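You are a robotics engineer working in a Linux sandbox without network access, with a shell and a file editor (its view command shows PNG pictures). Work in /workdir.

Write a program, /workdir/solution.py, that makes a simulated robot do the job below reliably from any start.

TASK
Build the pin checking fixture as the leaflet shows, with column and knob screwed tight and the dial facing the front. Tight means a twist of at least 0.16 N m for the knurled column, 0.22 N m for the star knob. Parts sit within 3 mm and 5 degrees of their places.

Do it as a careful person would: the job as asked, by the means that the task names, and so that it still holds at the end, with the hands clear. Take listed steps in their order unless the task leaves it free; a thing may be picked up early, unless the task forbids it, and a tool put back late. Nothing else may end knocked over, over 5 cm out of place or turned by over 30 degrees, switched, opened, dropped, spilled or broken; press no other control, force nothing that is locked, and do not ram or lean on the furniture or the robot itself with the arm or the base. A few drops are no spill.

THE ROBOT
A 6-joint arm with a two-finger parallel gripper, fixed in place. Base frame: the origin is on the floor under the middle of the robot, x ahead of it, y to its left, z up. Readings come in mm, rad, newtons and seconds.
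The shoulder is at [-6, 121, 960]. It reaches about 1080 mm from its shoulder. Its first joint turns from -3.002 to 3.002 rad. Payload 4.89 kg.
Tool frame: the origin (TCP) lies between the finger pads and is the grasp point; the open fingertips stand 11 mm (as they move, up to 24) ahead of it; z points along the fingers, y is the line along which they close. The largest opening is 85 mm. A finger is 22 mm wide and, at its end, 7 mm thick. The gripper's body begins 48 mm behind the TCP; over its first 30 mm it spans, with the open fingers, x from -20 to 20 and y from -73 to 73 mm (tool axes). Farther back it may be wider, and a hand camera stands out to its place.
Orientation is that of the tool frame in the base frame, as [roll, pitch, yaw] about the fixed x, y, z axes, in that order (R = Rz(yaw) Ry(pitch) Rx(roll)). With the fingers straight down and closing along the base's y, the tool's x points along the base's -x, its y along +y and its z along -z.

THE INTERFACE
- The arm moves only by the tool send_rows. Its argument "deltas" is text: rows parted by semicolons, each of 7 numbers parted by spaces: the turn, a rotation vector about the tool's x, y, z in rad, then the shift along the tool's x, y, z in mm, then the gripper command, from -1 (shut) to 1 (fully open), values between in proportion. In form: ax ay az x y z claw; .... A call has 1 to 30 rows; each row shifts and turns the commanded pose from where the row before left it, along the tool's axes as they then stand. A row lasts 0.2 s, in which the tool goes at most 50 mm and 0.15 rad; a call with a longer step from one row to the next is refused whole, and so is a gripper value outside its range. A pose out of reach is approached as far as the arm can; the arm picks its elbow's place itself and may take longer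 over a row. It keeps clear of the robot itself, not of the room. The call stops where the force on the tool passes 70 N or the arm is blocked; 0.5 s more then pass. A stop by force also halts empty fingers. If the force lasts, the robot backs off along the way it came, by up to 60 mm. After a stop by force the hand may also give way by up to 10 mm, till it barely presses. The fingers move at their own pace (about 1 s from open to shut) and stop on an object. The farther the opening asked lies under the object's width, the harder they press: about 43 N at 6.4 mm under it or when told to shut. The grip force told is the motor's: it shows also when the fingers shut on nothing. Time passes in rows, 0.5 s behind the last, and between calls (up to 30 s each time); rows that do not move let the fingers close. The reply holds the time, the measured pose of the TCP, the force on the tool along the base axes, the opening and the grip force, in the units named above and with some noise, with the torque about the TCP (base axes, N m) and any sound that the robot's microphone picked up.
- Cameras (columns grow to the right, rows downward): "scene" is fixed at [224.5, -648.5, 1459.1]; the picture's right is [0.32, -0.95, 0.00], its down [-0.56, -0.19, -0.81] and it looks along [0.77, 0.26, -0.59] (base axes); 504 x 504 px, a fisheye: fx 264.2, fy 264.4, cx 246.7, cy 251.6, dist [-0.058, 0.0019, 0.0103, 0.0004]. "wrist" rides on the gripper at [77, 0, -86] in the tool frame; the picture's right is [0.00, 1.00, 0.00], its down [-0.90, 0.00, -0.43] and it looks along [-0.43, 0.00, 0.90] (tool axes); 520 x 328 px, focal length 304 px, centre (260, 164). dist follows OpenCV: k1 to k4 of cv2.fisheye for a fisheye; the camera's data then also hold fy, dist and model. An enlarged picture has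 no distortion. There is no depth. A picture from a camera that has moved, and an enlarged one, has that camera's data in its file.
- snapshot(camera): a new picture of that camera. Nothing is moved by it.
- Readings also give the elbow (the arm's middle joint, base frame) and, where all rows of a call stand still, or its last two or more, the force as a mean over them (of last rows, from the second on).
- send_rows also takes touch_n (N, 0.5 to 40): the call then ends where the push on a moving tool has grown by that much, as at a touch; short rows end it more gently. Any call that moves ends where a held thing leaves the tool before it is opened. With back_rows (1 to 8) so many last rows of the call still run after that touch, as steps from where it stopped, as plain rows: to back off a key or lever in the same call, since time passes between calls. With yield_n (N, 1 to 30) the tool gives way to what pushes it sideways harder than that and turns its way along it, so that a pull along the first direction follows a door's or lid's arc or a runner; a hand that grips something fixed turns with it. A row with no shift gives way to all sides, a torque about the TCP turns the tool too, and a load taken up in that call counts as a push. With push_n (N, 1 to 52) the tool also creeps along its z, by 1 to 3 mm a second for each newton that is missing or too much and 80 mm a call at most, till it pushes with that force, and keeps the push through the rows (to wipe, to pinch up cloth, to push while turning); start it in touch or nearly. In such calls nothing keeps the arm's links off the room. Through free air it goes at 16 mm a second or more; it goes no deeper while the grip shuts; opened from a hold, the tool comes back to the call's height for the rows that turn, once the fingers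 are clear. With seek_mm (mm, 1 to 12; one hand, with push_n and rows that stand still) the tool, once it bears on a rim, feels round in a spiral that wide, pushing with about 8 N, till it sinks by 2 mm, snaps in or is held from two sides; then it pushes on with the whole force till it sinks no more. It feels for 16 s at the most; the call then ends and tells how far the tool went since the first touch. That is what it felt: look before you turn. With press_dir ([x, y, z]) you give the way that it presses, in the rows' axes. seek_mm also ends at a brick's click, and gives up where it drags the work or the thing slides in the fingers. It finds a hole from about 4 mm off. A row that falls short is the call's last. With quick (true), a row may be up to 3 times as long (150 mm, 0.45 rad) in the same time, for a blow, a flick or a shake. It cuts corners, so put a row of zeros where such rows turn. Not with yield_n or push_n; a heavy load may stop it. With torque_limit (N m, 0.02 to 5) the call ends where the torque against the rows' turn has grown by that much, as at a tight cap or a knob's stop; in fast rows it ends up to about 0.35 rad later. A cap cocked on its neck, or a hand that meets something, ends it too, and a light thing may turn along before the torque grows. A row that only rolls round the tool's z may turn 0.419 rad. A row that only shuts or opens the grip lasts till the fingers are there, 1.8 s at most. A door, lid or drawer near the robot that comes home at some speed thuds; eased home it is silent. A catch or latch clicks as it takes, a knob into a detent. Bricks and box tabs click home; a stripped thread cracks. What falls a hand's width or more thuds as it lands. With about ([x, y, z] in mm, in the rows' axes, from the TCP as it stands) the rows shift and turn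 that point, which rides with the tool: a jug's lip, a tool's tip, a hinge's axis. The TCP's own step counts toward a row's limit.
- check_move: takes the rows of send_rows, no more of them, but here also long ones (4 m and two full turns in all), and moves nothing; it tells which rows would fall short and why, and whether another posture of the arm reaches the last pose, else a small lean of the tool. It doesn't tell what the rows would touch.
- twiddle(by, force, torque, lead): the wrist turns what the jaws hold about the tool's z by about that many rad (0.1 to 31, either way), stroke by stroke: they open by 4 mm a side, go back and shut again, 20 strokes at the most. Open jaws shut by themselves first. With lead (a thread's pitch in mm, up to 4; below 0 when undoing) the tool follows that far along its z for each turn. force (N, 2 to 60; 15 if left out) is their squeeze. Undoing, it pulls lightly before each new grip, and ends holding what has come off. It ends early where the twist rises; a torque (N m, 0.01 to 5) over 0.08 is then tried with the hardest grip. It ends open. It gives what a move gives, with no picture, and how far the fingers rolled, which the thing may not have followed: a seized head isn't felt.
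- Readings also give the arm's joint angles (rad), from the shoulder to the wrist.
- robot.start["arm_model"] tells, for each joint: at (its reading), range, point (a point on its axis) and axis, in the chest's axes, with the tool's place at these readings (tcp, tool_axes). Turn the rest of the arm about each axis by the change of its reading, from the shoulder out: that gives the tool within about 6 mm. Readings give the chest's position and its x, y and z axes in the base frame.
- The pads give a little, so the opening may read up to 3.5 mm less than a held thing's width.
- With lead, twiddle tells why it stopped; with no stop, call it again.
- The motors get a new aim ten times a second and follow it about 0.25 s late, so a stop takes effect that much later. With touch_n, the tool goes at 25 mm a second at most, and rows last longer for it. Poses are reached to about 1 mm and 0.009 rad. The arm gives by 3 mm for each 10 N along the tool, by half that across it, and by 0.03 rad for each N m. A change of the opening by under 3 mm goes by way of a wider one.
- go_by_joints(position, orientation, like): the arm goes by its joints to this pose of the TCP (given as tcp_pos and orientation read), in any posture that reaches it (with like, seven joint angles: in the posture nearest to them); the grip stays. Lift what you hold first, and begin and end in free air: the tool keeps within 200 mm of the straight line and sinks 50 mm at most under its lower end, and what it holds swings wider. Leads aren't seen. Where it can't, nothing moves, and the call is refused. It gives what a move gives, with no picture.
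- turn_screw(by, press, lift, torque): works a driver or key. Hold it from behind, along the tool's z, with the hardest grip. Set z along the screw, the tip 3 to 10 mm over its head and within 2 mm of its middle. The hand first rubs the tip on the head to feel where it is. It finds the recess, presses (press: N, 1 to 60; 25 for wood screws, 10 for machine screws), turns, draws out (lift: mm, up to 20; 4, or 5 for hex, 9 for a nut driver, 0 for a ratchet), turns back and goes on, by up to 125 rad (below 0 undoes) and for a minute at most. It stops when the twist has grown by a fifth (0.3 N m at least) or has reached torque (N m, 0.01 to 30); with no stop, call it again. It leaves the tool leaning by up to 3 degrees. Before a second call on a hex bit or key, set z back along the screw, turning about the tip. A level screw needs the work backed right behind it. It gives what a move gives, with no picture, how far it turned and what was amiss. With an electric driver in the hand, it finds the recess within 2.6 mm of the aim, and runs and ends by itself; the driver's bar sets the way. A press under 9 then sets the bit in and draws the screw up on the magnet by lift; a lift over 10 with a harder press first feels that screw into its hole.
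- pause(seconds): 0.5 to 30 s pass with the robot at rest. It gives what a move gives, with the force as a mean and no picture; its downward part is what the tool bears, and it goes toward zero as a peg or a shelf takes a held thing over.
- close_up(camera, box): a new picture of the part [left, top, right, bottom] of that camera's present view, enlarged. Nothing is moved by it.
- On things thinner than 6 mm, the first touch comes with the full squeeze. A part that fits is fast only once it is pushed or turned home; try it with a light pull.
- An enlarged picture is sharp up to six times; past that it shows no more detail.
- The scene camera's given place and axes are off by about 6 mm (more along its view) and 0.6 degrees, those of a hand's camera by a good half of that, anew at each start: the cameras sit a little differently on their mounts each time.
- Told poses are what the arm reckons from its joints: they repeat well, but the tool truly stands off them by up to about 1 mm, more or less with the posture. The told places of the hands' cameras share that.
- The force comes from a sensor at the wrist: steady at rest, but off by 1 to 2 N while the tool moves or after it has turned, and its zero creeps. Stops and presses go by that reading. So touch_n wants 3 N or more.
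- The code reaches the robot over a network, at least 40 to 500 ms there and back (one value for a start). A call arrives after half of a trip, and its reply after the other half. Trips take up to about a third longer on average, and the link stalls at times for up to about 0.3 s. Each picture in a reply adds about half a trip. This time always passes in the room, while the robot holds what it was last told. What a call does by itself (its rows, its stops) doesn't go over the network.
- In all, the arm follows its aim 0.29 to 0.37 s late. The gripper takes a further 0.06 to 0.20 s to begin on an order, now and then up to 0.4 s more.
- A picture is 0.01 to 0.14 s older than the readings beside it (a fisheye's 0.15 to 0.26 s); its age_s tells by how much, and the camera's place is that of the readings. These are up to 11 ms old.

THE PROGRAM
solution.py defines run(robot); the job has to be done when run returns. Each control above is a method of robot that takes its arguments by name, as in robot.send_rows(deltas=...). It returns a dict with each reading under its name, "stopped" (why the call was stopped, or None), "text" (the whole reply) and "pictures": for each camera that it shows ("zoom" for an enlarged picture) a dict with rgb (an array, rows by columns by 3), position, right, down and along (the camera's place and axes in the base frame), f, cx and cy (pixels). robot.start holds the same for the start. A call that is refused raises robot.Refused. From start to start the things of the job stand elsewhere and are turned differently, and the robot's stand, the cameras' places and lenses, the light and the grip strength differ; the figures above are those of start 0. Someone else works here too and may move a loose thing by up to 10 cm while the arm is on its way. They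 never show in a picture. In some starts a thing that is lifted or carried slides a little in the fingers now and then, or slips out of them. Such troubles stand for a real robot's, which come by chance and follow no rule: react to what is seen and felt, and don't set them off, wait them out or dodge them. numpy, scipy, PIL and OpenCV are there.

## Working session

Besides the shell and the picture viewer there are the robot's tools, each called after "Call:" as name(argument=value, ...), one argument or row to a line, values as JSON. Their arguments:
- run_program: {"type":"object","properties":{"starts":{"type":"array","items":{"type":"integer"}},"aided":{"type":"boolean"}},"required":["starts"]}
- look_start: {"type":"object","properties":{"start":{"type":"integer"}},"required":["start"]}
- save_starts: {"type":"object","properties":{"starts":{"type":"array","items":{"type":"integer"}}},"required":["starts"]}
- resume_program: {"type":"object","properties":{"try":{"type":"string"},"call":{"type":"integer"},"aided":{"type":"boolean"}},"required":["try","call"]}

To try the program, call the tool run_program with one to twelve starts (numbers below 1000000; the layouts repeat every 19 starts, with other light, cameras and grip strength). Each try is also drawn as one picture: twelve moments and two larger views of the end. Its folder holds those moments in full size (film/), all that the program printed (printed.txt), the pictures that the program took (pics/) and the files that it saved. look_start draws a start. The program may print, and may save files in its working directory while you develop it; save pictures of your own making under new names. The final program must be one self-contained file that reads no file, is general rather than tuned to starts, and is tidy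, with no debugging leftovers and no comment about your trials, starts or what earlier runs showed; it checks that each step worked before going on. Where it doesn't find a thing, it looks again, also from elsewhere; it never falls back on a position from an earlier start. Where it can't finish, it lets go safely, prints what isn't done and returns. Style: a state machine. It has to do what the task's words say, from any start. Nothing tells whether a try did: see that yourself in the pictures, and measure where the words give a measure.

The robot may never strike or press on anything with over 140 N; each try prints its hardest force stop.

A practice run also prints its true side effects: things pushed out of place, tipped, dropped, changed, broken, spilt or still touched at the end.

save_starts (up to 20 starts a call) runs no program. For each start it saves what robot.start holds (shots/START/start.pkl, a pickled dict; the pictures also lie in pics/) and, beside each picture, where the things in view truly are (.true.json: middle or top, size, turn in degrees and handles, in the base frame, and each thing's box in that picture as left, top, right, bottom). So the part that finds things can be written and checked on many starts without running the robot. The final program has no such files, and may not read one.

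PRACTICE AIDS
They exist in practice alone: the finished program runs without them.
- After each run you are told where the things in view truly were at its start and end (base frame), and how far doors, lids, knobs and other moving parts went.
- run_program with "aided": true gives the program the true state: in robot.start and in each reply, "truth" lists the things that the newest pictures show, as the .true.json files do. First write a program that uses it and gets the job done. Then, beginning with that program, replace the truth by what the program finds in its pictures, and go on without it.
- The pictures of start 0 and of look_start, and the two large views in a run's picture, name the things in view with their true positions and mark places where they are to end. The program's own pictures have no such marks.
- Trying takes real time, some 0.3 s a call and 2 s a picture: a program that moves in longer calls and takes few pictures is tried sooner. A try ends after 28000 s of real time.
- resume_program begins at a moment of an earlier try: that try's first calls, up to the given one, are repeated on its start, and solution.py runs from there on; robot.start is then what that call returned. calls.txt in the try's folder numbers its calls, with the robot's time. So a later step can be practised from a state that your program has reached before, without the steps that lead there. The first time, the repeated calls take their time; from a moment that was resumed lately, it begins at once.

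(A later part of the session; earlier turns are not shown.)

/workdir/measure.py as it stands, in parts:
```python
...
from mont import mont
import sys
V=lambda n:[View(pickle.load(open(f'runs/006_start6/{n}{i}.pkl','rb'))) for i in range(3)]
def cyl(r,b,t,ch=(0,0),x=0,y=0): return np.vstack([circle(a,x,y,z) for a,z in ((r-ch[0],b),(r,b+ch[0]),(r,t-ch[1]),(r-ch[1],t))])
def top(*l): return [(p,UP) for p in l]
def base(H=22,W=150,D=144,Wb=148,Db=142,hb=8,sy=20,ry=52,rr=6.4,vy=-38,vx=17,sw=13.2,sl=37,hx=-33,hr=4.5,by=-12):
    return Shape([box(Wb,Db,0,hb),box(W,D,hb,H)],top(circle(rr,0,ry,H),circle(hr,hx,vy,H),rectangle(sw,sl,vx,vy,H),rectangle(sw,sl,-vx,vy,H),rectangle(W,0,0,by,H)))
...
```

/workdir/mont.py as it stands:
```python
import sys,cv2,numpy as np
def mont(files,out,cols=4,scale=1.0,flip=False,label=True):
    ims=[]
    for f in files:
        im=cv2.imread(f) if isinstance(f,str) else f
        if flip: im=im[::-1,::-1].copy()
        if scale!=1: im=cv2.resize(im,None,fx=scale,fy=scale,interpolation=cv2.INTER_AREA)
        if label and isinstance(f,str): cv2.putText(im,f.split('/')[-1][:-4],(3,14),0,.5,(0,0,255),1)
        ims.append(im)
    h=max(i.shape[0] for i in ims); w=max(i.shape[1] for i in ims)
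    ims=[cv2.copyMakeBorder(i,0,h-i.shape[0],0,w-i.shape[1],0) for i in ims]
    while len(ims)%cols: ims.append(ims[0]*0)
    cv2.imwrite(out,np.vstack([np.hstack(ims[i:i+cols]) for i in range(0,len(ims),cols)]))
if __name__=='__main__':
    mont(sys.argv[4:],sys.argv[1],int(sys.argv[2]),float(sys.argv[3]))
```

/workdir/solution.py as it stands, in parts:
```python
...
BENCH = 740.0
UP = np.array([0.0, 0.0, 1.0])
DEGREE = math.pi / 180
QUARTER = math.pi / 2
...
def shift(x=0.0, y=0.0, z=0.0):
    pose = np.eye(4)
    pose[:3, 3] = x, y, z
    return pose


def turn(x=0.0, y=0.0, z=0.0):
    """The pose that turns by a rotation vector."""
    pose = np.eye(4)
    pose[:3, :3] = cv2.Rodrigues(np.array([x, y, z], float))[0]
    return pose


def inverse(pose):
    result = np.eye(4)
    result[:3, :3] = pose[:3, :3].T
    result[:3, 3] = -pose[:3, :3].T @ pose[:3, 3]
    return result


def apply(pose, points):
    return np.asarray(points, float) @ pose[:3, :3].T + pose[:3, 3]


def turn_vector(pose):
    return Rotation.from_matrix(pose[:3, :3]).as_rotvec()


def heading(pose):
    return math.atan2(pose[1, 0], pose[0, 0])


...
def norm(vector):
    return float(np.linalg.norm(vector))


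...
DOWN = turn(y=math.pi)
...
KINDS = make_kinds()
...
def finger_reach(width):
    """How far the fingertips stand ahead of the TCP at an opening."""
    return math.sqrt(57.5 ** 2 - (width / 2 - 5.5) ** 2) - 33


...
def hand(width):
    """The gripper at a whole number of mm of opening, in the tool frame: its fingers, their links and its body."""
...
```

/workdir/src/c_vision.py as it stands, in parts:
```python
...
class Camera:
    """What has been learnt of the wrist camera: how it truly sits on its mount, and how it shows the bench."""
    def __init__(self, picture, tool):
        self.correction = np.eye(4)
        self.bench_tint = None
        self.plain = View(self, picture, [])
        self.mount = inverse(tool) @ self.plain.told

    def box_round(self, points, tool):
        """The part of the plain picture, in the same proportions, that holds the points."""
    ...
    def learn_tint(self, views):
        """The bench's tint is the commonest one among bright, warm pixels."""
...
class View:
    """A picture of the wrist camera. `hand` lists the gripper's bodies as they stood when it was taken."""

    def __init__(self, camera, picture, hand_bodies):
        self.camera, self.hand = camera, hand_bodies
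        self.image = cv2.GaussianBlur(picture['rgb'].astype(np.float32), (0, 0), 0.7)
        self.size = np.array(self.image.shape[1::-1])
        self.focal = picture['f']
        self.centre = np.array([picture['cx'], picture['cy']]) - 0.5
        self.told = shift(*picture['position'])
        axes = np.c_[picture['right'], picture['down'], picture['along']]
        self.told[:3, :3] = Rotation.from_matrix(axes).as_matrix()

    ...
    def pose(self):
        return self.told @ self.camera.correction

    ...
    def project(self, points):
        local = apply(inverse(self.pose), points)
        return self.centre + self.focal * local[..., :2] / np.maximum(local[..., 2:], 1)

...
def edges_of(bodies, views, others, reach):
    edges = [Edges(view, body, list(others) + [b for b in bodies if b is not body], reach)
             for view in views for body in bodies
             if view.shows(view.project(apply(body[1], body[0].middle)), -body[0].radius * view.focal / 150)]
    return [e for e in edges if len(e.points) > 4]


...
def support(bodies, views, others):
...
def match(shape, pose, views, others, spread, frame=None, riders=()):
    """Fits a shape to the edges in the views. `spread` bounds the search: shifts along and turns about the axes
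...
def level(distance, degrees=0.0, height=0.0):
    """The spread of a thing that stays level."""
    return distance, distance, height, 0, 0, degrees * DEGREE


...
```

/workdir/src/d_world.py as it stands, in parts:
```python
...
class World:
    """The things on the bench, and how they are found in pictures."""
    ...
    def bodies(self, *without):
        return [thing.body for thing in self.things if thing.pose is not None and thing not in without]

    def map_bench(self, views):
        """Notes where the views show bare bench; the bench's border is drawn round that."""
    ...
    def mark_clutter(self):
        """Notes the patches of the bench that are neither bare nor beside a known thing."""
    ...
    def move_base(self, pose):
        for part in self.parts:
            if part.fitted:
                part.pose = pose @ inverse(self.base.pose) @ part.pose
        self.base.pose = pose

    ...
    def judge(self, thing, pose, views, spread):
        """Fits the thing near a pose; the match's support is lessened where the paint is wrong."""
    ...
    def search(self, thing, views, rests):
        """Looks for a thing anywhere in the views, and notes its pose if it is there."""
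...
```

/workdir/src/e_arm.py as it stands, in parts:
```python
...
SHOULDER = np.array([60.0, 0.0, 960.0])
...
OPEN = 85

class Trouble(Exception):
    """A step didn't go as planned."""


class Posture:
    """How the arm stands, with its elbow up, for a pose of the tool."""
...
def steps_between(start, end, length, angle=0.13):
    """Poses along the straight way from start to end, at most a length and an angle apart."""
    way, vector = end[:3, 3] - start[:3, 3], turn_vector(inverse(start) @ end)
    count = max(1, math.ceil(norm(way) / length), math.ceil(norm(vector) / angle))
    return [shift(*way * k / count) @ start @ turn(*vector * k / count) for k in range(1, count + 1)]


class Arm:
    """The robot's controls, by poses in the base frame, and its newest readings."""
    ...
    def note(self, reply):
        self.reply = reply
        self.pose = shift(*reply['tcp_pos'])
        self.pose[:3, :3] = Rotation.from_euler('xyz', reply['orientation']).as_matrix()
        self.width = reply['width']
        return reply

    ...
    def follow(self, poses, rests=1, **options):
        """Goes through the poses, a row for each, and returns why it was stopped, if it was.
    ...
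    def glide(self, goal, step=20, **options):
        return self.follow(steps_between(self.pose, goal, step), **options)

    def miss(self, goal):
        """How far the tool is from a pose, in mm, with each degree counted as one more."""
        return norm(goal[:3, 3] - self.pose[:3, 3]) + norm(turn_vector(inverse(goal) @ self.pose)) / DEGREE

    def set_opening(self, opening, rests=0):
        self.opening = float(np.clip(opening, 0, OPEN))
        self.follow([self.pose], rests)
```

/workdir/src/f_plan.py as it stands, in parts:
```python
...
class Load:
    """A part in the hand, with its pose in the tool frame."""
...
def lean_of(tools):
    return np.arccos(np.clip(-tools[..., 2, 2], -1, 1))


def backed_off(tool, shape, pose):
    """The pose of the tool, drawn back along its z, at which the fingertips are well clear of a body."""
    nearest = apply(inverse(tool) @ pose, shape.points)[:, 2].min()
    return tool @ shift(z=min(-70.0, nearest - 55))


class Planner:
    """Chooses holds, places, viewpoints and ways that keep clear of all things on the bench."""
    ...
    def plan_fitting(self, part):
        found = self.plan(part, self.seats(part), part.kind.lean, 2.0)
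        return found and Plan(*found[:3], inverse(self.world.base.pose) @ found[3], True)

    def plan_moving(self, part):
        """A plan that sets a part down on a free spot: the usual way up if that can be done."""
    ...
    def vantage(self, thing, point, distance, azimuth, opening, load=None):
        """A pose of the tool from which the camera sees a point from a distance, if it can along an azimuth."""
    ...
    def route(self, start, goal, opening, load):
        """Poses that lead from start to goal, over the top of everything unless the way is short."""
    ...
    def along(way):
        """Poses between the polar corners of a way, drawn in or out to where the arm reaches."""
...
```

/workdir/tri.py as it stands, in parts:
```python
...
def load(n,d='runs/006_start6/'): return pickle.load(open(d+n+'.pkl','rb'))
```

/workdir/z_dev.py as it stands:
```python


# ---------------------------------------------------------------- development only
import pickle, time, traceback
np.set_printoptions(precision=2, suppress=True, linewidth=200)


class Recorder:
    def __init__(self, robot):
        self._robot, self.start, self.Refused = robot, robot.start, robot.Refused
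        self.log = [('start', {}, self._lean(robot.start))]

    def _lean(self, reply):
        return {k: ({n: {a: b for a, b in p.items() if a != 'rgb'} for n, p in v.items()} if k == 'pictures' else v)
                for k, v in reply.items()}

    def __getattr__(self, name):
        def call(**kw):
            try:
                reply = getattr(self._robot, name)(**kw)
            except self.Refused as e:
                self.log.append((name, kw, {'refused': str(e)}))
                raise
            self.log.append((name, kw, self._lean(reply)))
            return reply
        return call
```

```bash
cd /workdir && cat > src/g_job.py <<'EOF'


# ---------------------------------------------------------------- the job

STATIONS = [(450, -10, -10), (450, 420, -10), (570, 420, 5), (720, 420, 14), (720, -10, 14), (570, -10, 5)]
TILES = [[0, 0, 325, 205], [195, 0, 520, 205]]
TRIES = 6


class Job:
    """The state machine. Each state is a method that returns the next one, or raises Trouble."""

    def __init__(self, robot):
        self.robot = robot
        self.arm = Arm(robot)
        self.camera = Camera(robot.start['pictures']['wrist'], self.arm.pose)
        self.world = World()
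        self.planner = Planner(self.world, self.camera)
        self.overview = []
        self.part = self.plan = self.load = None
        self.tries = collections.Counter()

    def run(self):
        state = self.survey
        while state:
            try:
                state = self.enter(state)
            except (Trouble, self.robot.Refused) as trouble:
                print(f'{self.part.name if self.part else "bench"}, {state.__name__}: {trouble}')
                state = self.recover if state != self.recover else None

    def enter(self, state):
        return state()

    # ---- moving and looking

    def travel(self, goal):
        stopped = self.arm.follow(self.planner.route(self.arm.pose, goal, self.arm.opening, self.load))
        if stopped or self.arm.miss(goal) > 12:
            raise Trouble(f'the arm did not get there ({stopped or "it fell short"})')

    def picture(self, box=None):
        if box is None:
            picture = self.arm.note(self.robot.snapshot(camera='wrist'))['pictures']['wrist']
        else:
            picture = self.arm.note(self.robot.close_up(camera='wrist', box=box))['pictures']['zoom']
        return View(self.camera, picture, [(shape, self.arm.pose) for shape in hand(round(self.arm.width))[:2]])

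    def close_up(self, *things):
        points = np.vstack([apply(thing.pose, thing.kind.shape.points) for thing in things])
        return self.picture(self.camera.box_round(points, self.arm.pose))

    def face(self, thing, distance, azimuth, point=None):
        point = thing.middle if point is None else point
        self.travel(self.planner.vantage(thing, point, distance, azimuth, self.arm.opening, self.load))

    def fit_base(self, views, spread):
        """Fits the base, with all that is fitted on it, and returns the support."""
        world = self.world
        fitted = [part for part in world.parts if part.fitted]
        found = match(world.base.kind.shape, world.base.pose, views, world.bodies(world.base, *fitted), spread,
                      riders=[part.body for part in fitted])
        if found.support > 0.5:
            world.move_base(found.pose)
        return found

    def feel_load(self):
        """Checks by the fingers' opening that the part is still held."""
        if self.arm.width < self.plan.width - 5:
            self.part.pose, self.load = self.arm.pose @ self.load.in_hand, None
            raise Trouble('it has slipped out of the fingers')
        self.part.pose = self.arm.pose @ self.load.in_hand

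    def see_load(self):
        """Measures how the part lies in the fingers."""
        self.feel_load()
        part, views = self.part, [self.close_up(self.part)]
        frame = self.arm.pose @ shift(z=finger_reach(self.plan.width) - 8)
        found = match(part.kind.shape, part.pose, views, [], (0.8, 0.4, 0.15, 0.004, 0.012, 0.01), frame)
        slid = match(part.kind.shape, part.pose, views, [], (4, 0.4, 7, 0.004, 0.2, 0.01), frame)
        self.trace('load', found, slid)
        if slid.support > found.support + 0.12:
            found = slid
        if found.support < 0.45:
            raise Trouble('it is not seen as it should lie in the fingers')
        part.pose = found.pose
        self.load.in_hand = inverse(self.arm.pose) @ part.pose

    def trace(self, *what):
        pass

    # ---- states

    def survey(self):
        """Looks over the whole bench and finds the fixture's base."""
        self.arm.set_opening(OPEN)
        self.overview = []
        for x, y, tilt in STATIONS:
            self.travel(shift(x, y, BENCH + 370) @ turn(y=-tilt * DEGREE) @ DOWN)
            self.overview += [self.picture(tile) for tile in TILES]
        self.camera.learn_tint(self.overview)
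        self.world.map_bench(self.overview)
        return self.calibrate

    def calibrate(self):
        """Learns from views of the base how the camera sits; then finds all else in the survey's pictures."""
        world, base = self.world, self.world.base
        world.search_each(base, self.overview)
        if base.pose is None:
            raise Trouble('the base is not seen')
        world.find_leaflet(self.overview)
        views = []
        for azimuth, distance in ((-2.4, 270), (-0.8, 300), (0.8, 270), (2.4, 300), (0, 215)):
            self.face(None, distance, bearing_of(base.middle) + azimuth, base.middle)
            views.append(self.picture())
        fit = calibrate(self.camera, base, views, [])
        self.trace('calibration', fit)
        if fit < 0.6:
            raise Trouble('the views of the base do not agree')
        world.map_bench(views)
        world.find_all(self.overview)
        return self.choose

    def choose(self):
        """Takes the leaflet's next part; or, before that, a part that stands on it."""
        wanted = [part for part in self.world.parts if not part.fitted]
        if not wanted:
            return self.inspect
        self.part = wanted[0]
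        self.tries[self.part] += 1
        return self.locate if self.tries[self.part] <= TRIES else self.finish

    def locate(self):
        """Sees where the part is now, and what is round it."""
        part = self.part
        if part.pose is None:
            raise Trouble('it is not seen')
        self.face(part, 330, bearing_of(part.middle))
        view = self.picture()
        self.world.refresh(view, part)
        if part.pose is None:
            raise Trouble('it is not seen')
        return self.prepare

    def prepare(self):
        self.plan = self.planner.plan_fitting(self.part) or self.planner.plan_moving(self.part)
        if not self.plan:
            raise Trouble('there is no way to grip it')
        return self.aim

    def aim(self):
        """Measures the part closely from two sides, ending over it."""
        part, shape = self.part, self.part.kind.shape
        over = backed_off(part.pose @ self.plan.hold, shape, part.pose)
        azimuth = heading(over @ DOWN) + math.copysign(QUARTER, Posture(over).roll)
        self.face(part, 190 + shape.radius, azimuth)
        views = [self.close_up(part)]
        self.travel(over)
        views.append(self.close_up(part))
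        found = self.world.judge(part, part.pose, views, level(4, 6, 1.5))
        self.trace('aim', found)
        if found.support < 0.55:
            raise Trouble('it is not where it was seen')
        part.pose = found.pose
        return self.grip

    def grip(self):
        arm, part, plan = self.arm, self.part, self.plan
        tool = part.pose @ plan.hold
        arm.set_opening(plan.opening, 2)
        stopped = arm.glide(backed_off(tool, part.kind.shape, part.pose) @ shift(z=25))
        stopped = stopped or arm.glide(tool, 4, touch_n=7)
        if arm.miss(tool) > 4:
            raise Trouble(f'the hand met something on the way in ({stopped})')
        arm.set_opening(0, 2)
        self.trace('grip', tool)
        if not plan.width - 5 < arm.width < plan.width + 2.5:
            raise Trouble(f'the fingers shut to {arm.width:.0f} mm, not to {plan.width:.0f} mm')
        in_hand = inverse(arm.pose) @ part.pose
        self.load = Load(part, shift(y=(inverse(plan.hold) - in_hand)[1, 3]) @ in_hand)
        return self.lift

    def lift(self):
        self.arm.glide(shift(z=26) @ self.arm.pose, 5)
        self.feel_load()
        self.travel(Planner.along([Posture(self.arm.pose).polar, Posture(shift(z=60) @ self.arm.pose).polar])[-1])
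        self.see_load()
        return self.carry if self.plan.fitting else self.set_down

    def target(self):
        """The pose of the tool at which the held part is in its seat."""
        part, goal = self.part, self.world.base.pose @ self.plan.goal
        if part.host:
            mouth = goal[:3, 3] + part.kind.entry * UP
            play = apply(part.host.pose @ inverse(self.world.base.pose @ part.host.seat), mouth) - mouth
            goal = shift(*play[:2]) @ goal
        return goal @ inverse(self.load.in_hand)

    def carry(self):
        """Brings the part over its seat, checking on the way where the base is and how the part is held."""
        arm, entry = self.arm, self.part.kind.entry
        lowest = apply(self.world.base.pose @ self.plan.goal, self.part.kind.shape.points)[:, 2].min()
        high = shift(z=max(entry + 30, BENCH + 135 - lowest)) @ self.target()
        self.travel(Planner.along([Posture(high).polar, Posture(shift(z=1) @ high).polar])[-1])
        self.feel_load()
        found = self.fit_base([self.picture()], level(4, 2, 1))
        self.trace('base from high', found)
        if found.support < 0.5:
            raise Trouble('the base is not where it was')
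        arm.glide(shift(z=entry + 14) @ self.target(), 12)
        self.feel_load()
        found = self.fit_base([self.picture()], level(1.2, 0.6, 0.8))
        self.trace('base from low', found)
        self.see_load()
        return self.start_thread if self.part.kind.torque else self.seat

    def seat(self):
        arm, entry, target = self.arm, self.part.kind.entry, self.target()
        arm.glide(shift(z=entry + 3) @ target, 4, rests=2)
        self.trace('over', target)
        arm.follow(steps_between(shift(z=entry + 3) @ target, shift(z=-4) @ target, 1.5), touch_n=5)
        self.trace('touch', target)
        if arm.height - target[2, 3] > 2.5 and self.part.kind is not KINDS['pin']:
            arm.follow([arm.pose], 10, push_n=15, seek_mm=3, press_dir=(-arm.pose[2, :3]).tolist())
            self.trace('seek', target)
            arm.follow(steps_between(arm.pose, shift(z=target[2, 3] - 4 - arm.height) @ arm.pose, 1.5), touch_n=8)
            self.trace('touch', target)
        if self.part.kind is not KINDS['pin']:
            arm.follow([arm.pose], 5, push_n=15, press_dir=(-arm.pose[2, :3]).tolist())
            self.trace('push', target)
        return self.release

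    def start_thread(self):
        arm, entry, target = self.arm, self.part.kind.entry, self.target()
        arm.glide(shift(z=entry + 3) @ target, 4, rests=2)
        self.trace('over', target)
        arm.follow(steps_between(shift(z=entry + 3) @ target, shift(z=entry - 8) @ target, 1), touch_n=4)
        self.trace('touch', target)
        return self.screw

    def screw(self):
        arm, target = self.arm, self.target()
        for _ in range(5):
            arm.note(self.robot.twiddle(by=31, lead=1.25, torque=self.part.kind.torque))
            self.trace('twiddle', target)
            if arm.reply['stopped']:
                break
        return self.release

    def release(self):
        arm, part = self.arm, self.part
        part.pose, self.load = arm.pose @ self.load.in_hand, None
        arm.set_opening(self.plan.width + 7, 2)
        self.trace('open', arm.pose)
        arm.glide(arm.pose @ shift(z=-12), 4)
        arm.glide(backed_off(arm.pose @ shift(z=12), part.kind.shape, part.pose), 15)
        arm.set_opening(OPEN)
        return self.verify if self.plan.fitting else self.choose

    def set_down(self):
        arm, target = self.arm, self.plan.goal @ inverse(self.load.in_hand)
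        self.travel(shift(z=60) @ target)
        self.see_load()
        target = self.plan.goal @ inverse(self.load.in_hand)
        arm.glide(shift(z=10) @ target, 8)
        arm.glide(shift(z=-4) @ target, 1, touch_n=4)
        self.trace('set down', target)
        return self.release

    def verify(self):
        """Checks from two sides that the part sits in its seat, and notes just how."""
        world, part = self.world, self.part
        part.pose, part.fitted = world.base.pose @ self.plan.goal, True
        views, azimuth = [], heading(self.arm.pose @ DOWN)
        for offset in (0, math.copysign(QUARTER, Posture(self.arm.pose).roll)):
            self.face(part, 200, azimuth + offset)
            views.append(self.close_up(part, world.base))
        self.trace('base', self.fit_base(views, level(1.5, 1, 1)))
        found = match(part.kind.shape, part.pose, views, world.bodies(part), (2, 2, 4, 0.03, 0.03, 0.6 if part.kind.sides == 6 else 0.08))
        self.trace('verify', found)
        part.pose = found.pose
        return self.choose

    def inspect(self):
        self.face(None, 330, 0, self.world.base.middle + 50 * UP)
        return self.finish

    def recover(self):
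        return None

    def finish(self):
        return None


def run(robot):
    Job(robot).run()
EOF
python - <<'EOF'
s=open('/workdir/src/e_arm.py').read()
s=s.replace('''class Trouble(''','''def bearing_of(point):
    return math.atan2(point[1] - SHOULDER[1], point[0] - SHOULDER[0])


class Trouble(''')
open('/workdir/src/e_arm.py','w').write(s)
s=open('/workdir/src/d_world.py').read()
s+='''
    def search_each(self, thing, views):
        """Like search, but by single views: for use while the views don't agree yet."""
        found = max((self.search(thing, [view], thing.kind.rests[:1]) for view in views),
                    key=lambda f: f.support * f.seen)
        thing.pose = found.pose if found.support > 0.5 else None

    def find_leaflet(self, views):
        pass

    def find_all(self, views):
        for thing in sorted(self.things, key=lambda t: (t.kind.paint == 'steel', -t.kind.shape.radius)):
            if thing.pose is None and thing is not self.leaflet:
                self.search(thing, views, thing.kind.rests[:1])
        self.mark_clutter()

    def refresh(self, view, wanted):
        found = self.judge(wanted, wanted.pose, [view], level(7, 8))
        wanted.pose = found.pose if found.support > 0.55 else None
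        if wanted.pose is None:
            self.search(wanted, [view], wanted.kind.rests)
'''
open('/workdir/src/d_world.py','w').write(s)
EOF
cat >> z_dev.py <<'EOF'


NAMES = {'base': 'fixture base', 'block': 'parts block', 'cradle': 'pin cradle', 'left vee block': 'vee block', 'right vee block': 'vee block'}


def brief(pose):
    return np.r_[pose[:3, 3], turn_vector(pose) / DEGREE]


def truth_pose(thing, t):
    rest = thing.kind.rests[0]
    pts = apply(rest, thing.kind.shape.points)
    yaw = t['yaw'] * DEGREE + {'reference pin': QUARTER}.get(thing.name, 0)
    return shift(*t['centre']) @ turn(z=yaw) @ shift(*-(pts.min(0) + pts.max(0)) / 2) @ rest


class DevJob(Job):
    def enter(self, state):
        print('>>', state.__name__, self.part.name if self.part else '', 'call', len(self.robot.log) - 1, 't=%.0f' % self.arm.reply['time'])
        result = state()
        if state.__name__ == 'calibrate':
            self.use_truth()
        if state.__name__ == 'prepare':
            p = self.plan
            print('   plan fitting', p.fitting, 'w', p.width, 'open', p.opening, 'lean pick %.0f' % (lean_of(self.part.pose @ p.hold) / DEGREE),
                  'tips in part', apply(p.hold, [0, 0, finger_reach(p.width)]), 'goal', brief(p.goal))
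        return result

    def use_truth(self):
        truth = {(t['name'], tuple(t['centre'])): t for _, _, r in self.robot.log for t in r.get('truth') or []}
        truth = list(truth.values())
        for thing in self.world.things if truth else ():
            c = [t for t in truth if t['name'] == NAMES.get(thing.name, thing.name)]
            if not c:
                print('   no truth for', thing.name)
                continue
            t = min(c, key=lambda t: norm(thing.middle - t['centre'])) if thing.pose is not None else c[0]
            truth.remove(t)
            if thing.pose is None or norm(thing.middle - t['centre']) > 6:
                print('   WRONG', thing.name, None if thing.pose is None else thing.middle, t['centre'])
                thing.pose = truth_pose(thing, t)
        self.world.mark_clutter()

    def trace(self, what, *more):
        arm, out = self.arm, []
        for m in more:
            if isinstance(m, Match):
                old = self.world.base.pose if what.startswith('base') else self.part.pose
                frame = arm.pose if what == 'load' else self.world.base.pose if what == 'verify' else np.eye(4)
                d = np.r_[frame[:3, :3].T @ (m.pose[:3, 3] - old[:3, 3]), frame[:3, :3].T @ turn_vector(m.pose @ inverse(old)) / DEGREE]
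                out.append('s=%.2f seen=%.2f ' % (m.support, m.seen) + (str(brief(m.pose)) if what.startswith('base') else str(d)))
            elif isinstance(m, np.ndarray):
                out.append('off %s F %s w %.1f %s' % (np.r_[arm.pose[:3, 3] - m[:3, 3], turn_vector(arm.pose @ inverse(m)) / DEGREE],
                                                   np.array(arm.reply.get('mean force', arm.reply['wrist_force'])), arm.width, arm.reply['stopped'] or ''))
                extra = [l for l in arm.reply['text'].split('\n') if ':' not in l or l.split(':')[0] not in arm.reply]
                out.append(' '.join(extra)[:300])
            else:
                out.append(str(m))
        if what == 'calibration':
            out.append(str(brief(self.camera.correction)))
        print('  ', what, *out)


def run(robot):
    robot = Recorder(robot) if not hasattr(robot, 'log') else robot
    job = DevJob(robot)
    try:
        job.run()
    except Exception:
        print(traceback.format_exc())
    finally:
        if isinstance(robot, Recorder):
            pickle.dump(robot.log, open('log.pkl', 'wb'))
    return job
EOF
cat > build.sh <<'EOF'
#!/bin/bash
# ./build.sh [dev]
cd /workdir; cat src/[a-y]_*.py > solution.py; [ "$1" = dev ] && cat z_dev.py >> solution.py; python -m pyflakes solution.py 2>/dev/null; python -c "import ast;ast.parse(open('solution.py').read())"
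EOF
chmod +x build.sh; ./build.sh dev
cat > dev.py <<'EOF'
import glob,pickle,time,sys,os
for f in sorted(glob.glob('/workdir/src/[a-y]_*.py'))+['/workdir/z_dev.py']: exec(compile(open(f).read(),f,'exec'))
from mont import mont
cv2.setNumThreads(1)
np.set_printoptions(precision=2,suppress=True,linewidth=170)
def sv(s): return pickle.load(open(f'/workdir/runs/{"007" if s<10 else "008"}_start{s}/survey.pkl','rb'))
def draw(v,bodies,im=None,col=(0,255,0),others=()):
    im=v.image[:,:,::-1].astype(np.uint8).copy() if im is None else im
    for e in edges_of(bodies,[v],list(others),0):
        for a in np.round(v.project(e.points)).astype(int): im[a[1],a[0]]=col
    return im
EOF
cat > t_plan.py <<'EOF'
from dev import *
from multiprocessing import Pool
def one(s):
    pics=sv(s); st=pickle.load(open(f'shots/{s}/start.pkl','rb'))
    class R: start=st
    job=Job(R); w=job.world
    truth=list({(t['name'],tuple(t['centre'])):t for p in pics for t in p['truth']}.values())
    for th in w.things:
        c=[t for t in truth if t['name']==NAMES.get(th.name,th.name)]
        if c: th.pose=truth_pose(th,c[0]); truth.remove(c[0])
    views=[View(job.camera,p,[]) for p in pics]; job.camera.learn_tint(views); w.map_bench(views); w.mark_clutter()
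    out=[]
    for p in w.parts:
        if p.pose is not None:
            t0=time.time(); pl=job.planner.plan_fitting(p) or job.planner.plan_moving(p); dt=time.time()-t0
            if not pl: out.append(p.name+':NONE')
            else:
                l=lean_of(p.pose@pl.hold)/DEGREE; yaw=heading(inverse(p.seat)@pl.goal)/DEGREE
                out.append('%s:%s%s%s%s'%(p.name.split()[-1],'' if pl.fitting else 'MOVE ','L%.0f '%l if l>1 else '','yaw%.0f '%yaw if 'dial' in p.name and pl.fitting else '','%.0fs'%dt if dt>2 else ''))
        p.pose=w.base.pose@p.seat; p.fitted=True
    return '%d '%s+' '.join(o for o in out if not o.endswith(':'))
with Pool(2) as p:
    for r in p.imap(one,[int(a) for a in sys.argv[1:]] or range(19)): print(r,flush=True)
EOF
time OMP_NUM_THREADS=1 python t_plan.py
```

```text
0 pin:MOVE L15  gauge:L45 yaw0 
1 pin:MOVE  gauge:L45 yaw0 
2 pin:MOVE  washer:MOVE L30  gauge:L45 yaw-0 
3 pin:MOVE  washer:MOVE L30  gauge:L45 yaw0 
4 pin:MOVE  gauge:L45 yaw-0 
5 block:L15  stop:3s pin:MOVE  gauge:L60 yaw-0 
6 pin:MOVE  gauge:L60 yaw0 
7 block:L15  reference pin:NONE gauge:MOVE 
8 pin:MOVE  gauge:L45 yaw-0 
9 pin:MOVE  gauge:L45 yaw0 
10 block:MOVE L30  pin:MOVE  gauge:L45 yaw0 
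11 pin:MOVE  gauge:MOVE 
12 pin:MOVE  gauge:L45 yaw0 
13 pin:MOVE L15  gauge:L45 yaw-0 
14 pin:MOVE  gauge:L45 yaw-0 
15 pin:MOVE  gauge:MOVE 
16 reference pin:NONE washer:MOVE L30  knob:MOVE L15  gauge:MOVE 
17 pin:MOVE  gauge:L45 yaw-0 
18 pin:MOVE  gauge:MOVE 
real	0m55.528s
user	1m41.806s
sys	0m0.878s
```

```bash
cd /workdir && sed -i "s/ + {'reference pin': QUARTER}.get(thing.name, 0)//" z_dev.py && OMP_NUM_THREADS=1 python t_plan.py 0 7 16 13 && ./build.sh dev
```

```text
0 gauge:L45 yaw0 
7 block:L15  gauge:MOVE 
16 washer:MOVE L30  knob:MOVE L15  gauge:MOVE 
13 gauge:L45 yaw-0 
```

Call:
run_program(
  starts=[6],
  aided=true,
)

```text
start 6: the program ran to its end; ended at 0 s after 0 calls; force stops 0; side effects: none; picture: runs/012_start6/film.png
truly, at the start (base frame, mm): fixture base middle [594.0, 110.0, 759.0], turned -90.0 degrees; vee block middle [485.0, 22.0, 753.0], turned -86.0 degrees; vee block middle [468.0, 77.0, 753.0], turned 19.0 degrees; reference pin middle [524.0, 377.0, 763.0], turned -18.0 degrees; end stop middle [561.0, 209.0, 764.0], turned -26.0 degrees; guide rod middle [641.0, -59.0, 788.0], turned -93.0 degrees; height sleeve middle [755.0, 117.0, 750.0], turned -156.0 degrees; gauge arm middle [434.0, -77.0, 747.0], turned -157.0 degrees; thick washer middle [721.0, 39.0, 744.0], turned -54.0 degrees; brass bush middle [633.0, -292.0, 751.0], turned 110.0 degrees; dial gauge middle [723.0, -85.0, 750.0], turned 1.0 degrees; knurled column middle [739.0, 190.0, 783.0], turned 142.0 degrees; star knob middle [724.0, 279.0, 752.0], turned 87.0 degrees; pin cradle middle [524.0, 377.0, 750.0], turned -108.0 degrees; leaflet middle [892.0, 15.0, 873.0], turned -91.0 degrees; parts block middle [636.0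, -138.0, 767.0], turned -93.0 degrees
truly, at the end (base frame, mm): fixture base middle [594.0, 110.0, 759.0], turned -90.0 degrees; vee block middle [485.0, 22.0, 753.0], turned -86.0 degrees; vee block middle [468.0, 77.0, 753.0], turned 19.0 degrees; reference pin middle [524.0, 377.0, 763.0], turned -18.0 degrees; end stop middle [561.0, 209.0, 764.0], turned -26.0 degrees; guide rod middle [641.0, -59.0, 788.0], turned -93.0 degrees; height sleeve middle [755.0, 117.0, 750.0], turned -156.0 degrees; gauge arm middle [434.0, -77.0, 747.0], turned -157.0 degrees; thick washer middle [721.0, 39.0, 744.0], turned -54.0 degrees; brass bush middle [633.0, -292.0, 751.0], turned 110.0 degrees; dial gauge middle [723.0, -85.0, 750.0], turned 1.0 degrees; knurled column middle [739.0, 190.0, 783.0], turned 142.0 degrees; star knob middle [724.0, 279.0, 752.0], turned 87.0 degrees; pin cradle middle [524.0, 377.0, 750.0], turned -108.0 degrees; leaflet middle [892.0, 15.0, 873.0], turned -91.0 degrees; parts block middle [636.0, -138.0, 767.0], turned -93.0 degrees
Traceback (most recent call last):
  File "solution.py", line 1559, in run
    job.run()
    ~~~~~~~^^
  File "solution.py", line 1196, in run
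    state = self.enter(state)
  File "solution.py", line 1510, in enter
    print('>>', state.__name__, self.part.name if self.part else '', 'call', len(self.robot.log) - 1, 't=%.0f' % self.arm.reply['time'])
                                                                             ~~~^^^^^^^^^^^^^^^^
TypeError: object of type 'function' has no len()
```

```bash
cd /workdir && wc -l src/* z_dev.py solution.py && python - <<'EOF'
s=open('z_dev.py').read()
s=s.replace("    robot = Recorder(robot) if not hasattr(robot, 'log') else robot\n    job = DevJob(robot)\n","    import sys\n    robot = Recorder(robot)\n    job = DevJob(robot)\n    out, sys.stdout = sys.stdout, open('trace.txt', 'w')\n")
s=s.replace("""        if isinstance(robot, Recorder):
            pickle.dump(robot.log, open('log.pkl', 'wb'))
    return job
""","""        pickle.dump(robot.log, open('log.pkl', 'wb'))
        sys.stdout.close()
        sys.stdout = out
""")
open('z_dev.py','w').write(s)
EOF
./build.sh dev
```

```text
   144 src/a_geom.py
   149 src/b_kinds.py
   343 src/c_vision.py
   204 src/d_world.py
   124 src/e_arm.py
   205 src/f_plan.py
   296 src/g_job.py
   100 z_dev.py
  1565 solution.py
  3130 total
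```

Call:
run_program(
  starts=[6],
  aided=true,
)

```text
start 6: the program ran to its end; ended at 5 s after 3 calls; force stops 0; side effects: none; picture: runs/013_start6/film.png
truly, at the start (base frame, mm): fixture base middle [594.0, 110.0, 759.0], turned -90.0 degrees; vee block middle [485.0, 22.0, 753.0], turned -86.0 degrees; vee block middle [468.0, 77.0, 753.0], turned 19.0 degrees; reference pin middle [524.0, 377.0, 763.0], turned -18.0 degrees; end stop middle [561.0, 209.0, 764.0], turned -26.0 degrees; guide rod middle [641.0, -59.0, 788.0], turned -93.0 degrees; height sleeve middle [755.0, 117.0, 750.0], turned -156.0 degrees; gauge arm middle [434.0, -77.0, 747.0], turned -157.0 degrees; thick washer middle [721.0, 39.0, 744.0], turned -54.0 degrees; brass bush middle [633.0, -292.0, 751.0], turned 110.0 degrees; dial gauge middle [723.0, -85.0, 750.0], turned 1.0 degrees; knurled column middle [739.0, 190.0, 783.0], turned 142.0 degrees; star knob middle [724.0, 279.0, 752.0], turned 87.0 degrees; pin cradle middle [524.0, 377.0, 750.0], turned -108.0 degrees; leaflet middle [892.0, 15.0, 873.0], turned -91.0 degrees; parts block middle [636.0, -138.0, 767.0], turned -93.0 degrees
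truly, at the end (base frame, mm): fixture base middle [594.0, 110.0, 759.0], turned -90.0 degrees; vee block middle [485.0, 22.0, 753.0], turned -86.0 degrees; vee block middle [468.0, 77.0, 753.0], turned 19.0 degrees; reference pin middle [524.0, 377.0, 763.0], turned -18.0 degrees; end stop middle [561.0, 209.0, 764.0], turned -26.0 degrees; guide rod middle [641.0, -59.0, 788.0], turned -93.0 degrees; height sleeve middle [755.0, 117.0, 750.0], turned -156.0 degrees; gauge arm middle [434.0, -77.0, 747.0], turned -157.0 degrees; thick washer middle [721.0, 39.0, 744.0], turned -54.0 degrees; brass bush middle [633.0, -292.0, 751.0], turned 110.0 degrees; dial gauge middle [723.0, -85.0, 750.0], turned 1.0 degrees; knurled column middle [739.0, 190.0, 783.0], turned 142.0 degrees; star knob middle [724.0, 279.0, 752.0], turned 87.0 degrees; parts block middle [636.0, -138.0, 767.0], turned -93.0 degrees
```

```bash
cd /workdir && cat runs/013_start6/trace.txt; cat runs/013_start6/calls.txt
```

```text
>> survey  call 0 t=0
Traceback (most recent call last):
  File "solution.py", line 1561, in run
    job.run()
    ~~~~~~~^^
  File "solution.py", line 1196, in run
    state = self.enter(state)
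  File "solution.py", line 1511, in enter
    result = state()
  File "solution.py", line 1269, in survey
    self.overview += [self.picture(tile) for tile in TILES]
                      ~~~~~~~~~~~~^^^^^^
  File "solution.py", line 1215, in picture
    picture = self.arm.note(self.robot.close_up(camera='wrist', box=box))['pictures']['zoom']
              ~~~~~~~~~~~~~^^^^^^^^^^^^^^^^^^^^^^^^^^^^^^^^^^^^^^^^^^^^^^
  File "solution.py", line 929, in note
    self.pose = shift(*reply['tcp_pos'])
                       ~~~~~^^^^^^^^^^^
KeyError: 'tcp_pos'

1 1.2 s send_rows
2 4.2 s send_rows
3 4.7 s close_up
```

```bash
cd /workdir && python - <<'EOF'
s=open('src/g_job.py').read()
a=s.index("        if box is None:"); b=s.index("    def close_up")
s=s[:a]+'''        if box is None:
            picture = self.robot.snapshot(camera='wrist')['pictures']['wrist']
        else:
            picture = self.robot.close_up(camera='wrist', box=box)['pictures']['zoom']
        view = View(self.camera, picture)
        self.arm.pose = view.told @ inverse(self.camera.mount)
        view.hand = [(shape, self.arm.pose) for shape in hand(round(self.arm.width))[:2]]
        return view

'''+s[b:]
open('src/g_job.py','w').write(s)
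s=open('src/c_vision.py').read()
s=s.replace("def __init__(self, camera, picture, hand_bodies):\n        self.camera, self.hand = camera, hand_bodies","def __init__(self, camera, picture):\n        self.camera, self.hand = camera, []").replace("View(self, picture, [])","View(self, picture)")
open('src/c_vision.py','w').write(s)
EOF
sed -i 's/View(job.camera,p,\[\])/View(job.camera,p)/' t_plan.py
cat > replay.py <<'EOF'
"""from replay import *; job=replay('runs/014_start6', upto=call) re-runs the current code against the recorded replies."""
from dev import *
class Stop(BaseException): pass
class Player:
    class Refused(Exception): pass
    def __init__(s,d,upto=None):
        s.d=d; s.all=pickle.load(open(d+'/log.pkl','rb')); s.upto=upto or len(s.all)-1; s.log=[s.all[0]]; s.start=s.full(0)
    def full(s,i):
        r=dict(s.all[i][2])
        r['pictures']={n:dict(p,rgb=cv2.imread('%s/pics/%03d_%s.png'%(s.d,i,n))[:,:,::-1].copy()) for n,p in r.get('pictures',{}).items()}
        return r
    def __getattr__(s,name):
        def call(**kw):
            i=len(s.log)
            if i>s.upto or s.all[i][0]!=name: print('STOP at',i,name); raise Stop
            s.log.append(s.all[i])
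            if 'refused' in s.all[i][2]: raise s.Refused(s.all[i][2]['refused'])
            return s.full(i)
        return call
def replay(d,upto=None,quiet=True):
    import io,contextlib
    job=DevJob(Player(d,upto)); job.taken=[]; pic=job.picture
    def picture(*a): v=pic(*a); v.call=len(job.robot.log)-1; job.taken.append(v); return v
    job.picture=picture
    with contextlib.redirect_stdout(io.StringIO() if quiet else sys.stdout):
        try: job.run()
        except Stop: pass
    return job
EOF
./build.sh dev
```

```text
(no output)
```

Call:
run_program(
  starts=[6],
  aided=true,
)

```text
start 6: the program ran to its end; ended at 268 s after 122 calls; force stops 0; side effects: none; picture: runs/014_start6/film.png
truly, at the start (base frame, mm): fixture base middle [594.0, 110.0, 759.0], turned -90.0 degrees; vee block middle [485.0, 22.0, 753.0], turned -86.0 degrees; vee block middle [468.0, 77.0, 753.0], turned 19.0 degrees; reference pin middle [524.0, 377.0, 763.0], turned -18.0 degrees; end stop middle [561.0, 209.0, 764.0], turned -26.0 degrees; guide rod middle [641.0, -59.0, 788.0], turned -93.0 degrees; height sleeve middle [755.0, 117.0, 750.0], turned -156.0 degrees; gauge arm middle [434.0, -77.0, 747.0], turned -157.0 degrees; thick washer middle [721.0, 39.0, 744.0], turned -54.0 degrees; brass bush middle [633.0, -292.0, 751.0], turned 110.0 degrees; dial gauge middle [723.0, -85.0, 750.0], turned 1.0 degrees; knurled column middle [739.0, 190.0, 783.0], turned 142.0 degrees; star knob middle [724.0, 279.0, 752.0], turned 87.0 degrees; pin cradle middle [524.0, 377.0, 750.0], turned -108.0 degrees; leaflet middle [892.0, 15.0, 873.0], turned -91.0 degrees; parts block middle [636.0, -138.0, 767.0], turned -93.0 degrees
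truly, at the end (base frame, mm): fixture base middle [594.0, 110.0, 759.0], turned -90.0 degrees; vee block middle [556.0, 127.0, 771.0], turned -90.0 degrees; vee block middle [556.0, 93.0, 771.0], turned 90.0 degrees; reference pin middle [524.0, 377.0, 763.0], turned -18.0 degrees; end stop middle [556.0, 143.0, 776.0], turned -26.0 degrees; guide rod middle [641.0, -59.0, 788.0], turned -93.0 degrees; height sleeve middle [755.0, 117.0, 750.0], turned -156.0 degrees; gauge arm middle [434.0, -77.0, 747.0], turned -157.0 degrees; thick washer middle [721.0, 39.0, 744.0], turned -54.0 degrees; brass bush middle [633.0, -292.0, 751.0], turned 110.0 degrees; dial gauge middle [723.0, -85.0, 750.0], turned 1.0 degrees; knurled column middle [739.0, 190.0, 783.0], turned 142.0 degrees; star knob middle [724.0, 279.0, 752.0], turned 87.0 degrees; pin cradle middle [524.0, 377.0, 750.0], turned -108.0 degrees
```

```bash
cd /workdir; cat runs/014_start6/trace.txt | cut -c1-330
```

```text
>> survey  call 0 t=0
>> calibrate  call 19 t=26
   calibration 0.9156120419502258 [-1.31  2.6  -5.09 -0.28  0.04  0.1 ]
   WRONG leaflet None [892.0, 15.0, 873.0]
   WRONG reference pin [ 908.56 -329.64  746.  ] [524.0, 377.0, 763.0]
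   WRONG knurled column None [739.0, 190.0, 783.0]
>> choose  call 29 t=54
>> locate left vee block call 29 t=54
>> prepare left vee block call 31 t=74
   plan fitting True w 12 open 28 lean pick 0 tips in part [ 0. -0. 12.] goal [ -17.  -38.   18.   -0.   -0. -180.]
>> aim left vee block call 31 t=74
   aim s=0.94 seen=1.00 [ 0.38 -0.02 -0.27  0.    0.    0.17]
>> grip left vee block call 35 t=83
   grip off [-0.08 -0.05  0.47 -0.08 -0.12 -0.07] F [-0.77  0.74  0.42] w 11.8  
>> lift left vee block call 39 t=94
   load s=0.71 seen=0.76 [-0.37 -0.87 -0.   -0.02 -0.04 -0.28] s=0.99 seen=0.75 [-0.87 -0.91 -0.83 -0.03 -0.59 -0.17]
>> carry left vee block call 42 t=99
   base from high s=0.77 seen=0.84 [592.3  108.86 740.71   0.01  -0.   -90.26]
   base from low s=0.95 seen=0.52 [593.35 108.76 740.96   0.01  -0.   -90.32]
   load s=0.98 seen=0.75 [ 0.02 -0.13 -0.01  0.01  0.03  0.25] s=0.98 seen=0.76 [ 0.18 -0.13 -0.06  0.01  0.83  0.24]
>> seat left vee block call 47 t=107
   over off [-0.72 -0.4   8.57  0.23  0.12 -0.23] F [ 0.19  0.74 -0.31] w 11.8  
   touch off [ 0.48  0.3  -0.23 -0.24  0.01  0.29] F [ 0.5  0.1 -0.7] w 11.8 stopped in row 10: the force on the tool changed by as much as was asked; the commanded pose now lies on the row's line, as far along as the tool got 
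   push off [ 0.48  0.5  -1.03 -0.24 -0.05  0.29] F [-2.88 -0.35 12.83] w 11.8  
>> release left vee block call 50 t=116
   open off [0. 0. 0. 0. 0. 0.] F [ 0.04 -0.03 -0.35] w 18.5  
>> verify left vee block call 54 t=125
   base s=0.84 seen=0.90 [593.01 109.28 740.71   0.01  -0.   -90.16]
   verify s=0.94 seen=0.87 [-0.07  0.18 -1.03  0.35  0.15  0.31]
>> choose left vee block call 58 t=131
>> locate right vee block call 58 t=131
>> prepare right vee block call 60 t=137
   plan fitting True w 12 open 28 lean pick 0 tips in part [ 0. -0.  9.] goal [  17.  -38.   18.   -0.   -0. -180.]
>> aim right vee block call 60 t=137
   aim s=1.00 seen=1.00 [ 0.67 -0.01  0.08  0.   -0.    0.49]
>> grip right vee block call 64 t=144
   grip off [ 0.06  0.38  0.52 -0.02  0.39 -0.05] F [0.62 0.59 0.15] w 11.8  
>> lift right vee block call 68 t=155
   load s=0.94 seen=0.77 [-0.33 -0.84 -0.03 -0.03 -0.05 -0.28] s=0.94 seen=0.77 [-0.09 -0.86 -0.76 -0.05 -1.26 -0.25]
>> carry right vee block call 71 t=160
   base from high s=0.80 seen=0.78 [592.64 109.33 741.01   0.01  -0.   -90.16]
   base from low s=0.92 seen=0.47 [593.29 109.63 741.11   0.01  -0.   -90.03]
   load s=1.00 seen=0.77 [-0.04 -0.13 -0.02  0.01  0.01  0.25] s=0.98 seen=0.77 [ 0.49 -0.16 -0.6   0.01  0.77  0.26]
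>> seat right vee block call 76 t=168
   over off [ 0.15  0.02  8.86 -0.08 -0.07 -0.22] F [ 1.   -1.92 -1.47] w 11.8  
   touch off [ 0.75 -0.78 -1.14  0.39 -0.07  0.18] F [ 0.8  0.4 -0.1] w 11.8 stopped in row 10: the force on the tool changed by as much as was asked; the commanded pose now lies on the row's line, as far along as the tool got 
   push off [ 0.85 -0.68 -1.44  0.39 -0.07  0.31] F [-3.11  0.6  13.06] w 11.8  
>> release right vee block call 79 t=177
   open off [0. 0. 0. 0. 0. 0.] F [ 0.03  0.16 -0.42] w 19.6  
>> verify right vee block call 83 t=186
   base s=0.82 seen=0.88 [593.13 109.41 740.73   0.01  -0.   -90.15]
   verify s=0.97 seen=0.87 [ 0.47 -0.02 -1.14  0.35  0.13  0.2 ]
>> choose right vee block call 87 t=192
>> locate end stop call 87 t=192
>> prepare end stop call 89 t=198
   plan fitting True w 15 open 31 lean pick 0 tips in part [ 0.   0.  35.5] goal [-33. -38.  13.  -0.   0.  90.]
>> aim end stop call 89 t=198
   aim s=0.97 seen=1.00 [ 0.35  0.05  0.9  -0.    0.   -1.63]
>> grip end stop call 93 t=207
   grip off [ 0.29 -0.23  0.83 -0.35 -0.1  -0.3 ] F [0.1  0.17 1.29] w 14.8  
>> lift end stop call 97 t=218
   load s=0.95 seen=0.73 [-0.81  0.2  -0.03 -0.12  0.16 -0.01] s=0.96 seen=0.72 [-1.13  0.23  1.16 -0.14  1.14  0.  ]
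>> carry end stop call 100 t=222
   base from high s=0.99 seen=0.86 [592.88 108.34 740.58   0.01  -0.   -90.19]
   base from low s=0.84 seen=0.86 [593.31 108.79 741.15   0.01  -0.   -90.35]
   load s=0.90 seen=0.72 [ 0.11  0.07  0.01 -0.06  0.06 -0.  ] s=0.95 seen=0.73 [-0.43  0.1   1.43 -0.07  0.95  0.  ]
>> seat end stop call 105 t=229
   over off [ 0.35 -1.24 14.38 -0.33 -0.13 -0.06] F [ 0.14  0.27 -0.28] w 14.8  
   touch off [ 0.55 -0.04 -1.82  0.04  0.22 -0.06] F [-0.5 -0.2  0.4] w 14.8 stopped in row 13: the force on the tool changed by as much as was asked; the commanded pose now lies on the row's line, as far along as the tool got 
   push off [ 0.65 -0.14 -3.72  0.12  0.14 -0.06] F [-3.02 -0.38 11.26] w 14.8  
>> release end stop call 108 t=239
   open off [0. 0. 0. 0. 0. 0.] F [-0.33  0.12  0.18] w 21.8  
>> verify end stop call 112 t=248
   base s=0.78 seen=0.90 [593.36 108.94 740.41   0.01  -0.   -90.04]
   verify s=1.00 seen=0.90 [ 0.02 -0.18 -1.5   0.08  0.31  0.38]
>> choose end stop call 116 t=254
>> locate reference pin call 116 t=254
>> prepare reference pin call 118 t=259
   plan fitting True w 12 open 28 lean pick 0 tips in part [0. 3. 0.] goal [ -0.   -38.    47.8  -69.28  69.28 -69.28]
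>> aim reference pin call 118 t=259
   aim s=0.16 seen=1.00 [ 3.68 -2.07  0.07  0.   -0.    0.3 ]
reference pin, aim: it is not where it was seen
>> recover reference pin call 122 t=268
```

```bash
cd /workdir && cat > dbg2.py <<'EOF'
from dev import *
log=pickle.load(open(sys.argv[1]+'/log.pkl','rb'))
def P(r):
    T=shift(*r['tcp_pos']); T[:3,:3]=Rotation.from_euler('xyz',r['orientation']).as_matrix(); return T
cmd=P(log[0][2])
for i,(n,kw,r) in enumerate(log[:int(sys.argv[2])]):
    if n!='send_rows': continue
    rows=np.array([x.split() for x in kw['deltas'].split(';')],float)
    for x in rows: cmd=cmd@shift(*x[3:6])@turn(*x[:3])
    m=P(r); mv=np.linalg.norm(rows[:,3:6],axis=1); last=mv[mv>0][-1] if (mv>0).any() else 0
    print(i,len(rows),'last %.1f'%last,np.r_[m[:3,3]-cmd[:3,3],turn_vector(m@inverse(cmd))/DEGREE],[k for k in kw if k!='deltas'],(r['stopped'] or '')[:20])
    if r['stopped'] or 'push_n' in kw: cmd=m
print(log[49][2]['text'])
EOF
python dbg2.py runs/014_start6 72
```

```text
1 1 last 0.0 [0. 0. 0. 0. 0. 0.] [] 
2 9 last 3.4 [ 0.4  -0.4  -0.1  -0.2  -0.09  0.13] [] 
5 15 last 3.3 [ 0.49 -0.83 -0.09  0.01  0.09  0.16] [] 
8 6 last 3.4 [ 0.02 -0.89 -0.01  0.16  0.25 -0.14] [] 
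11 6 last 3.5 [ 0.3  -0.22  0.27 -0.15  0.   -0.03] [] 
14 14 last 3.4 [ 0.67  0.17 -0.27  0.07 -0.03  0.01] [] 
17 6 last 3.4 [ 0.38 -0.46  0.24 -0.25 -0.16 -0.11] [] 
20 24 last 3.1 [ 0.51 -0.33  0.22 -0.01 -0.06 -0.16] [] 
22 14 last 5.4 [ 0.81 -0.36 -0.13  0.01 -0.17  0.23] [] 
24 15 last 5.1 [ 0.68 -0.39 -0.44  0.1   0.17 -0.1 ] [] 
26 14 last 3.0 [ 0.96 -0.31  0.11 -0.1   0.02  0.01] [] 
28 20 last 5.3 [ 0.27 -0.77 -0.8  -0.05  0.06  0.12] [] 
30 9 last 3.2 [ 0.74 -1.03 -0.75  0.13  0.1  -0.13] [] 
32 15 last 3.2 [ 0.96 -0.82 -1.62  0.06  0.07  0.27] [] 
34 14 last 1.4 [ 0.75 -0.25 -1.62  0.19  0.2   0.06] [] 
36 3 last 0.0 [ 0.75 -0.25 -1.62  0.19  0.2   0.06] [] 
37 4 last 3.1 [ 0.68 -0.01 -1.66  0.11  0.08 -0.01] [] 
38 13 last 3.7 [ 0.54  0.03 -1.09  0.03 -0.04 -0.08] ['touch_n'] 
39 3 last 0.0 [ 0.54  0.03 -1.19  0.03 -0.04 -0.08] [] 
40 7 last 4.3 [ 0.52  0.01 -1.19  0.03 -0.04 -0.08] [] 
41 4 last 3.3 [ 0.87 -0.02 -1.39  0.03 -0.04 -0.08] [] 
43 11 last 3.2 [ 1.18  0.3  -1.12  0.24 -0.12  0.21] [] 
45 11 last 2.7 [ 1.6   0.27 -0.8  -0.   -0.04  0.16] [] 
48 5 last 3.8 [ 0.7  -0.12 -0.94  0.17  0.08 -0.09] [] 
49 10 last 1.4 [ 1.16  0.22  2.83 -0.06  0.08  0.2 ] ['touch_n'] stopped in row 10: t
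50 6 last 0.0 [ 0.    0.2  -0.8  -0.   -0.06  0.  ] ['push_n', 'press_dir'] 
51 3 last 0.0 [ 0.1   0.    0.1   0.    0.06 -0.  ] [] 
52 4 last 4.0 [ 0.32 -0.28 -5.6   0.    0.06 -0.  ] [] 
53 6 last 2.9 [ 0.21  0.14 -5.3   0.    0.06 -0.  ] [] 
54 1 last 0.0 [ 0.11  0.24 -5.4   0.    0.06 -0.  ] [] 
55 3 last 3.0 [ 0.05  0.36 -5.48  0.21 -0.06  0.  ] [] 
57 13 last 1.0 [-0.51 -0.55 -5.67  0.01  0.09 -0.13] [] 
59 20 last 2.6 [ 0.46 -0.5  -6.36  0.08 -0.11  0.14] [] 
61 5 last 3.2 [ 0.43 -0.4  -5.63 -0.09  0.12  0.15] [] 
63 13 last 1.8 [ 0.11 -0.96 -6.08 -0.1  -0.08  0.03] [] 
65 3 last 0.0 [ 0.11 -0.96 -6.08 -0.05 -0.06  0.09] [] 
66 4 last 3.1 [-0.3  -0.9  -6.26 -0.02 -0.15  0.15] [] 
67 13 last 3.7 [-0.12 -0.54 -5.84 -0.04  0.25  0.1 ] ['touch_n'] 
68 3 last 0.0 [-0.12 -0.54 -5.74 -0.04  0.25  0.1 ] [] 
69 7 last 4.3 [-0.41 -0.62 -6.04 -0.04  0.25  0.1 ] [] 
70 4 last 3.3 [ 0.15 -0.48 -6.24 -0.09  0.23  0.21] [] 
time: 113.5
tcp_pos: [555.1, 127.3, 795.0]
orientation: [-3.135, -0.008, 3.14]
wrist_force: [0.5, 0.1, -0.7]
wrist_torque: [-0.01, 0.03, 0.0]
width: 11.8
finger_force: 24.0
joint angles: [-0.01, 0.393, 0.0, 2.112, 2.494, 1.578, -0.009]
elbow: [222.8, 5.0, 1353.1]
joints allow a turn about the tool's z of: [2.967, -2.967]
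chest position: [0.2, -0.0, 959.8]
chest axes: [[1.0, 0.0, 0.0], [0.0, 1.0, 0.0], [0.0, 0.0, 1.0]]
stopped in row 10: the force on the tool changed by as much as was asked; the commanded pose now lies on the row's line, as far along as the tool got
```

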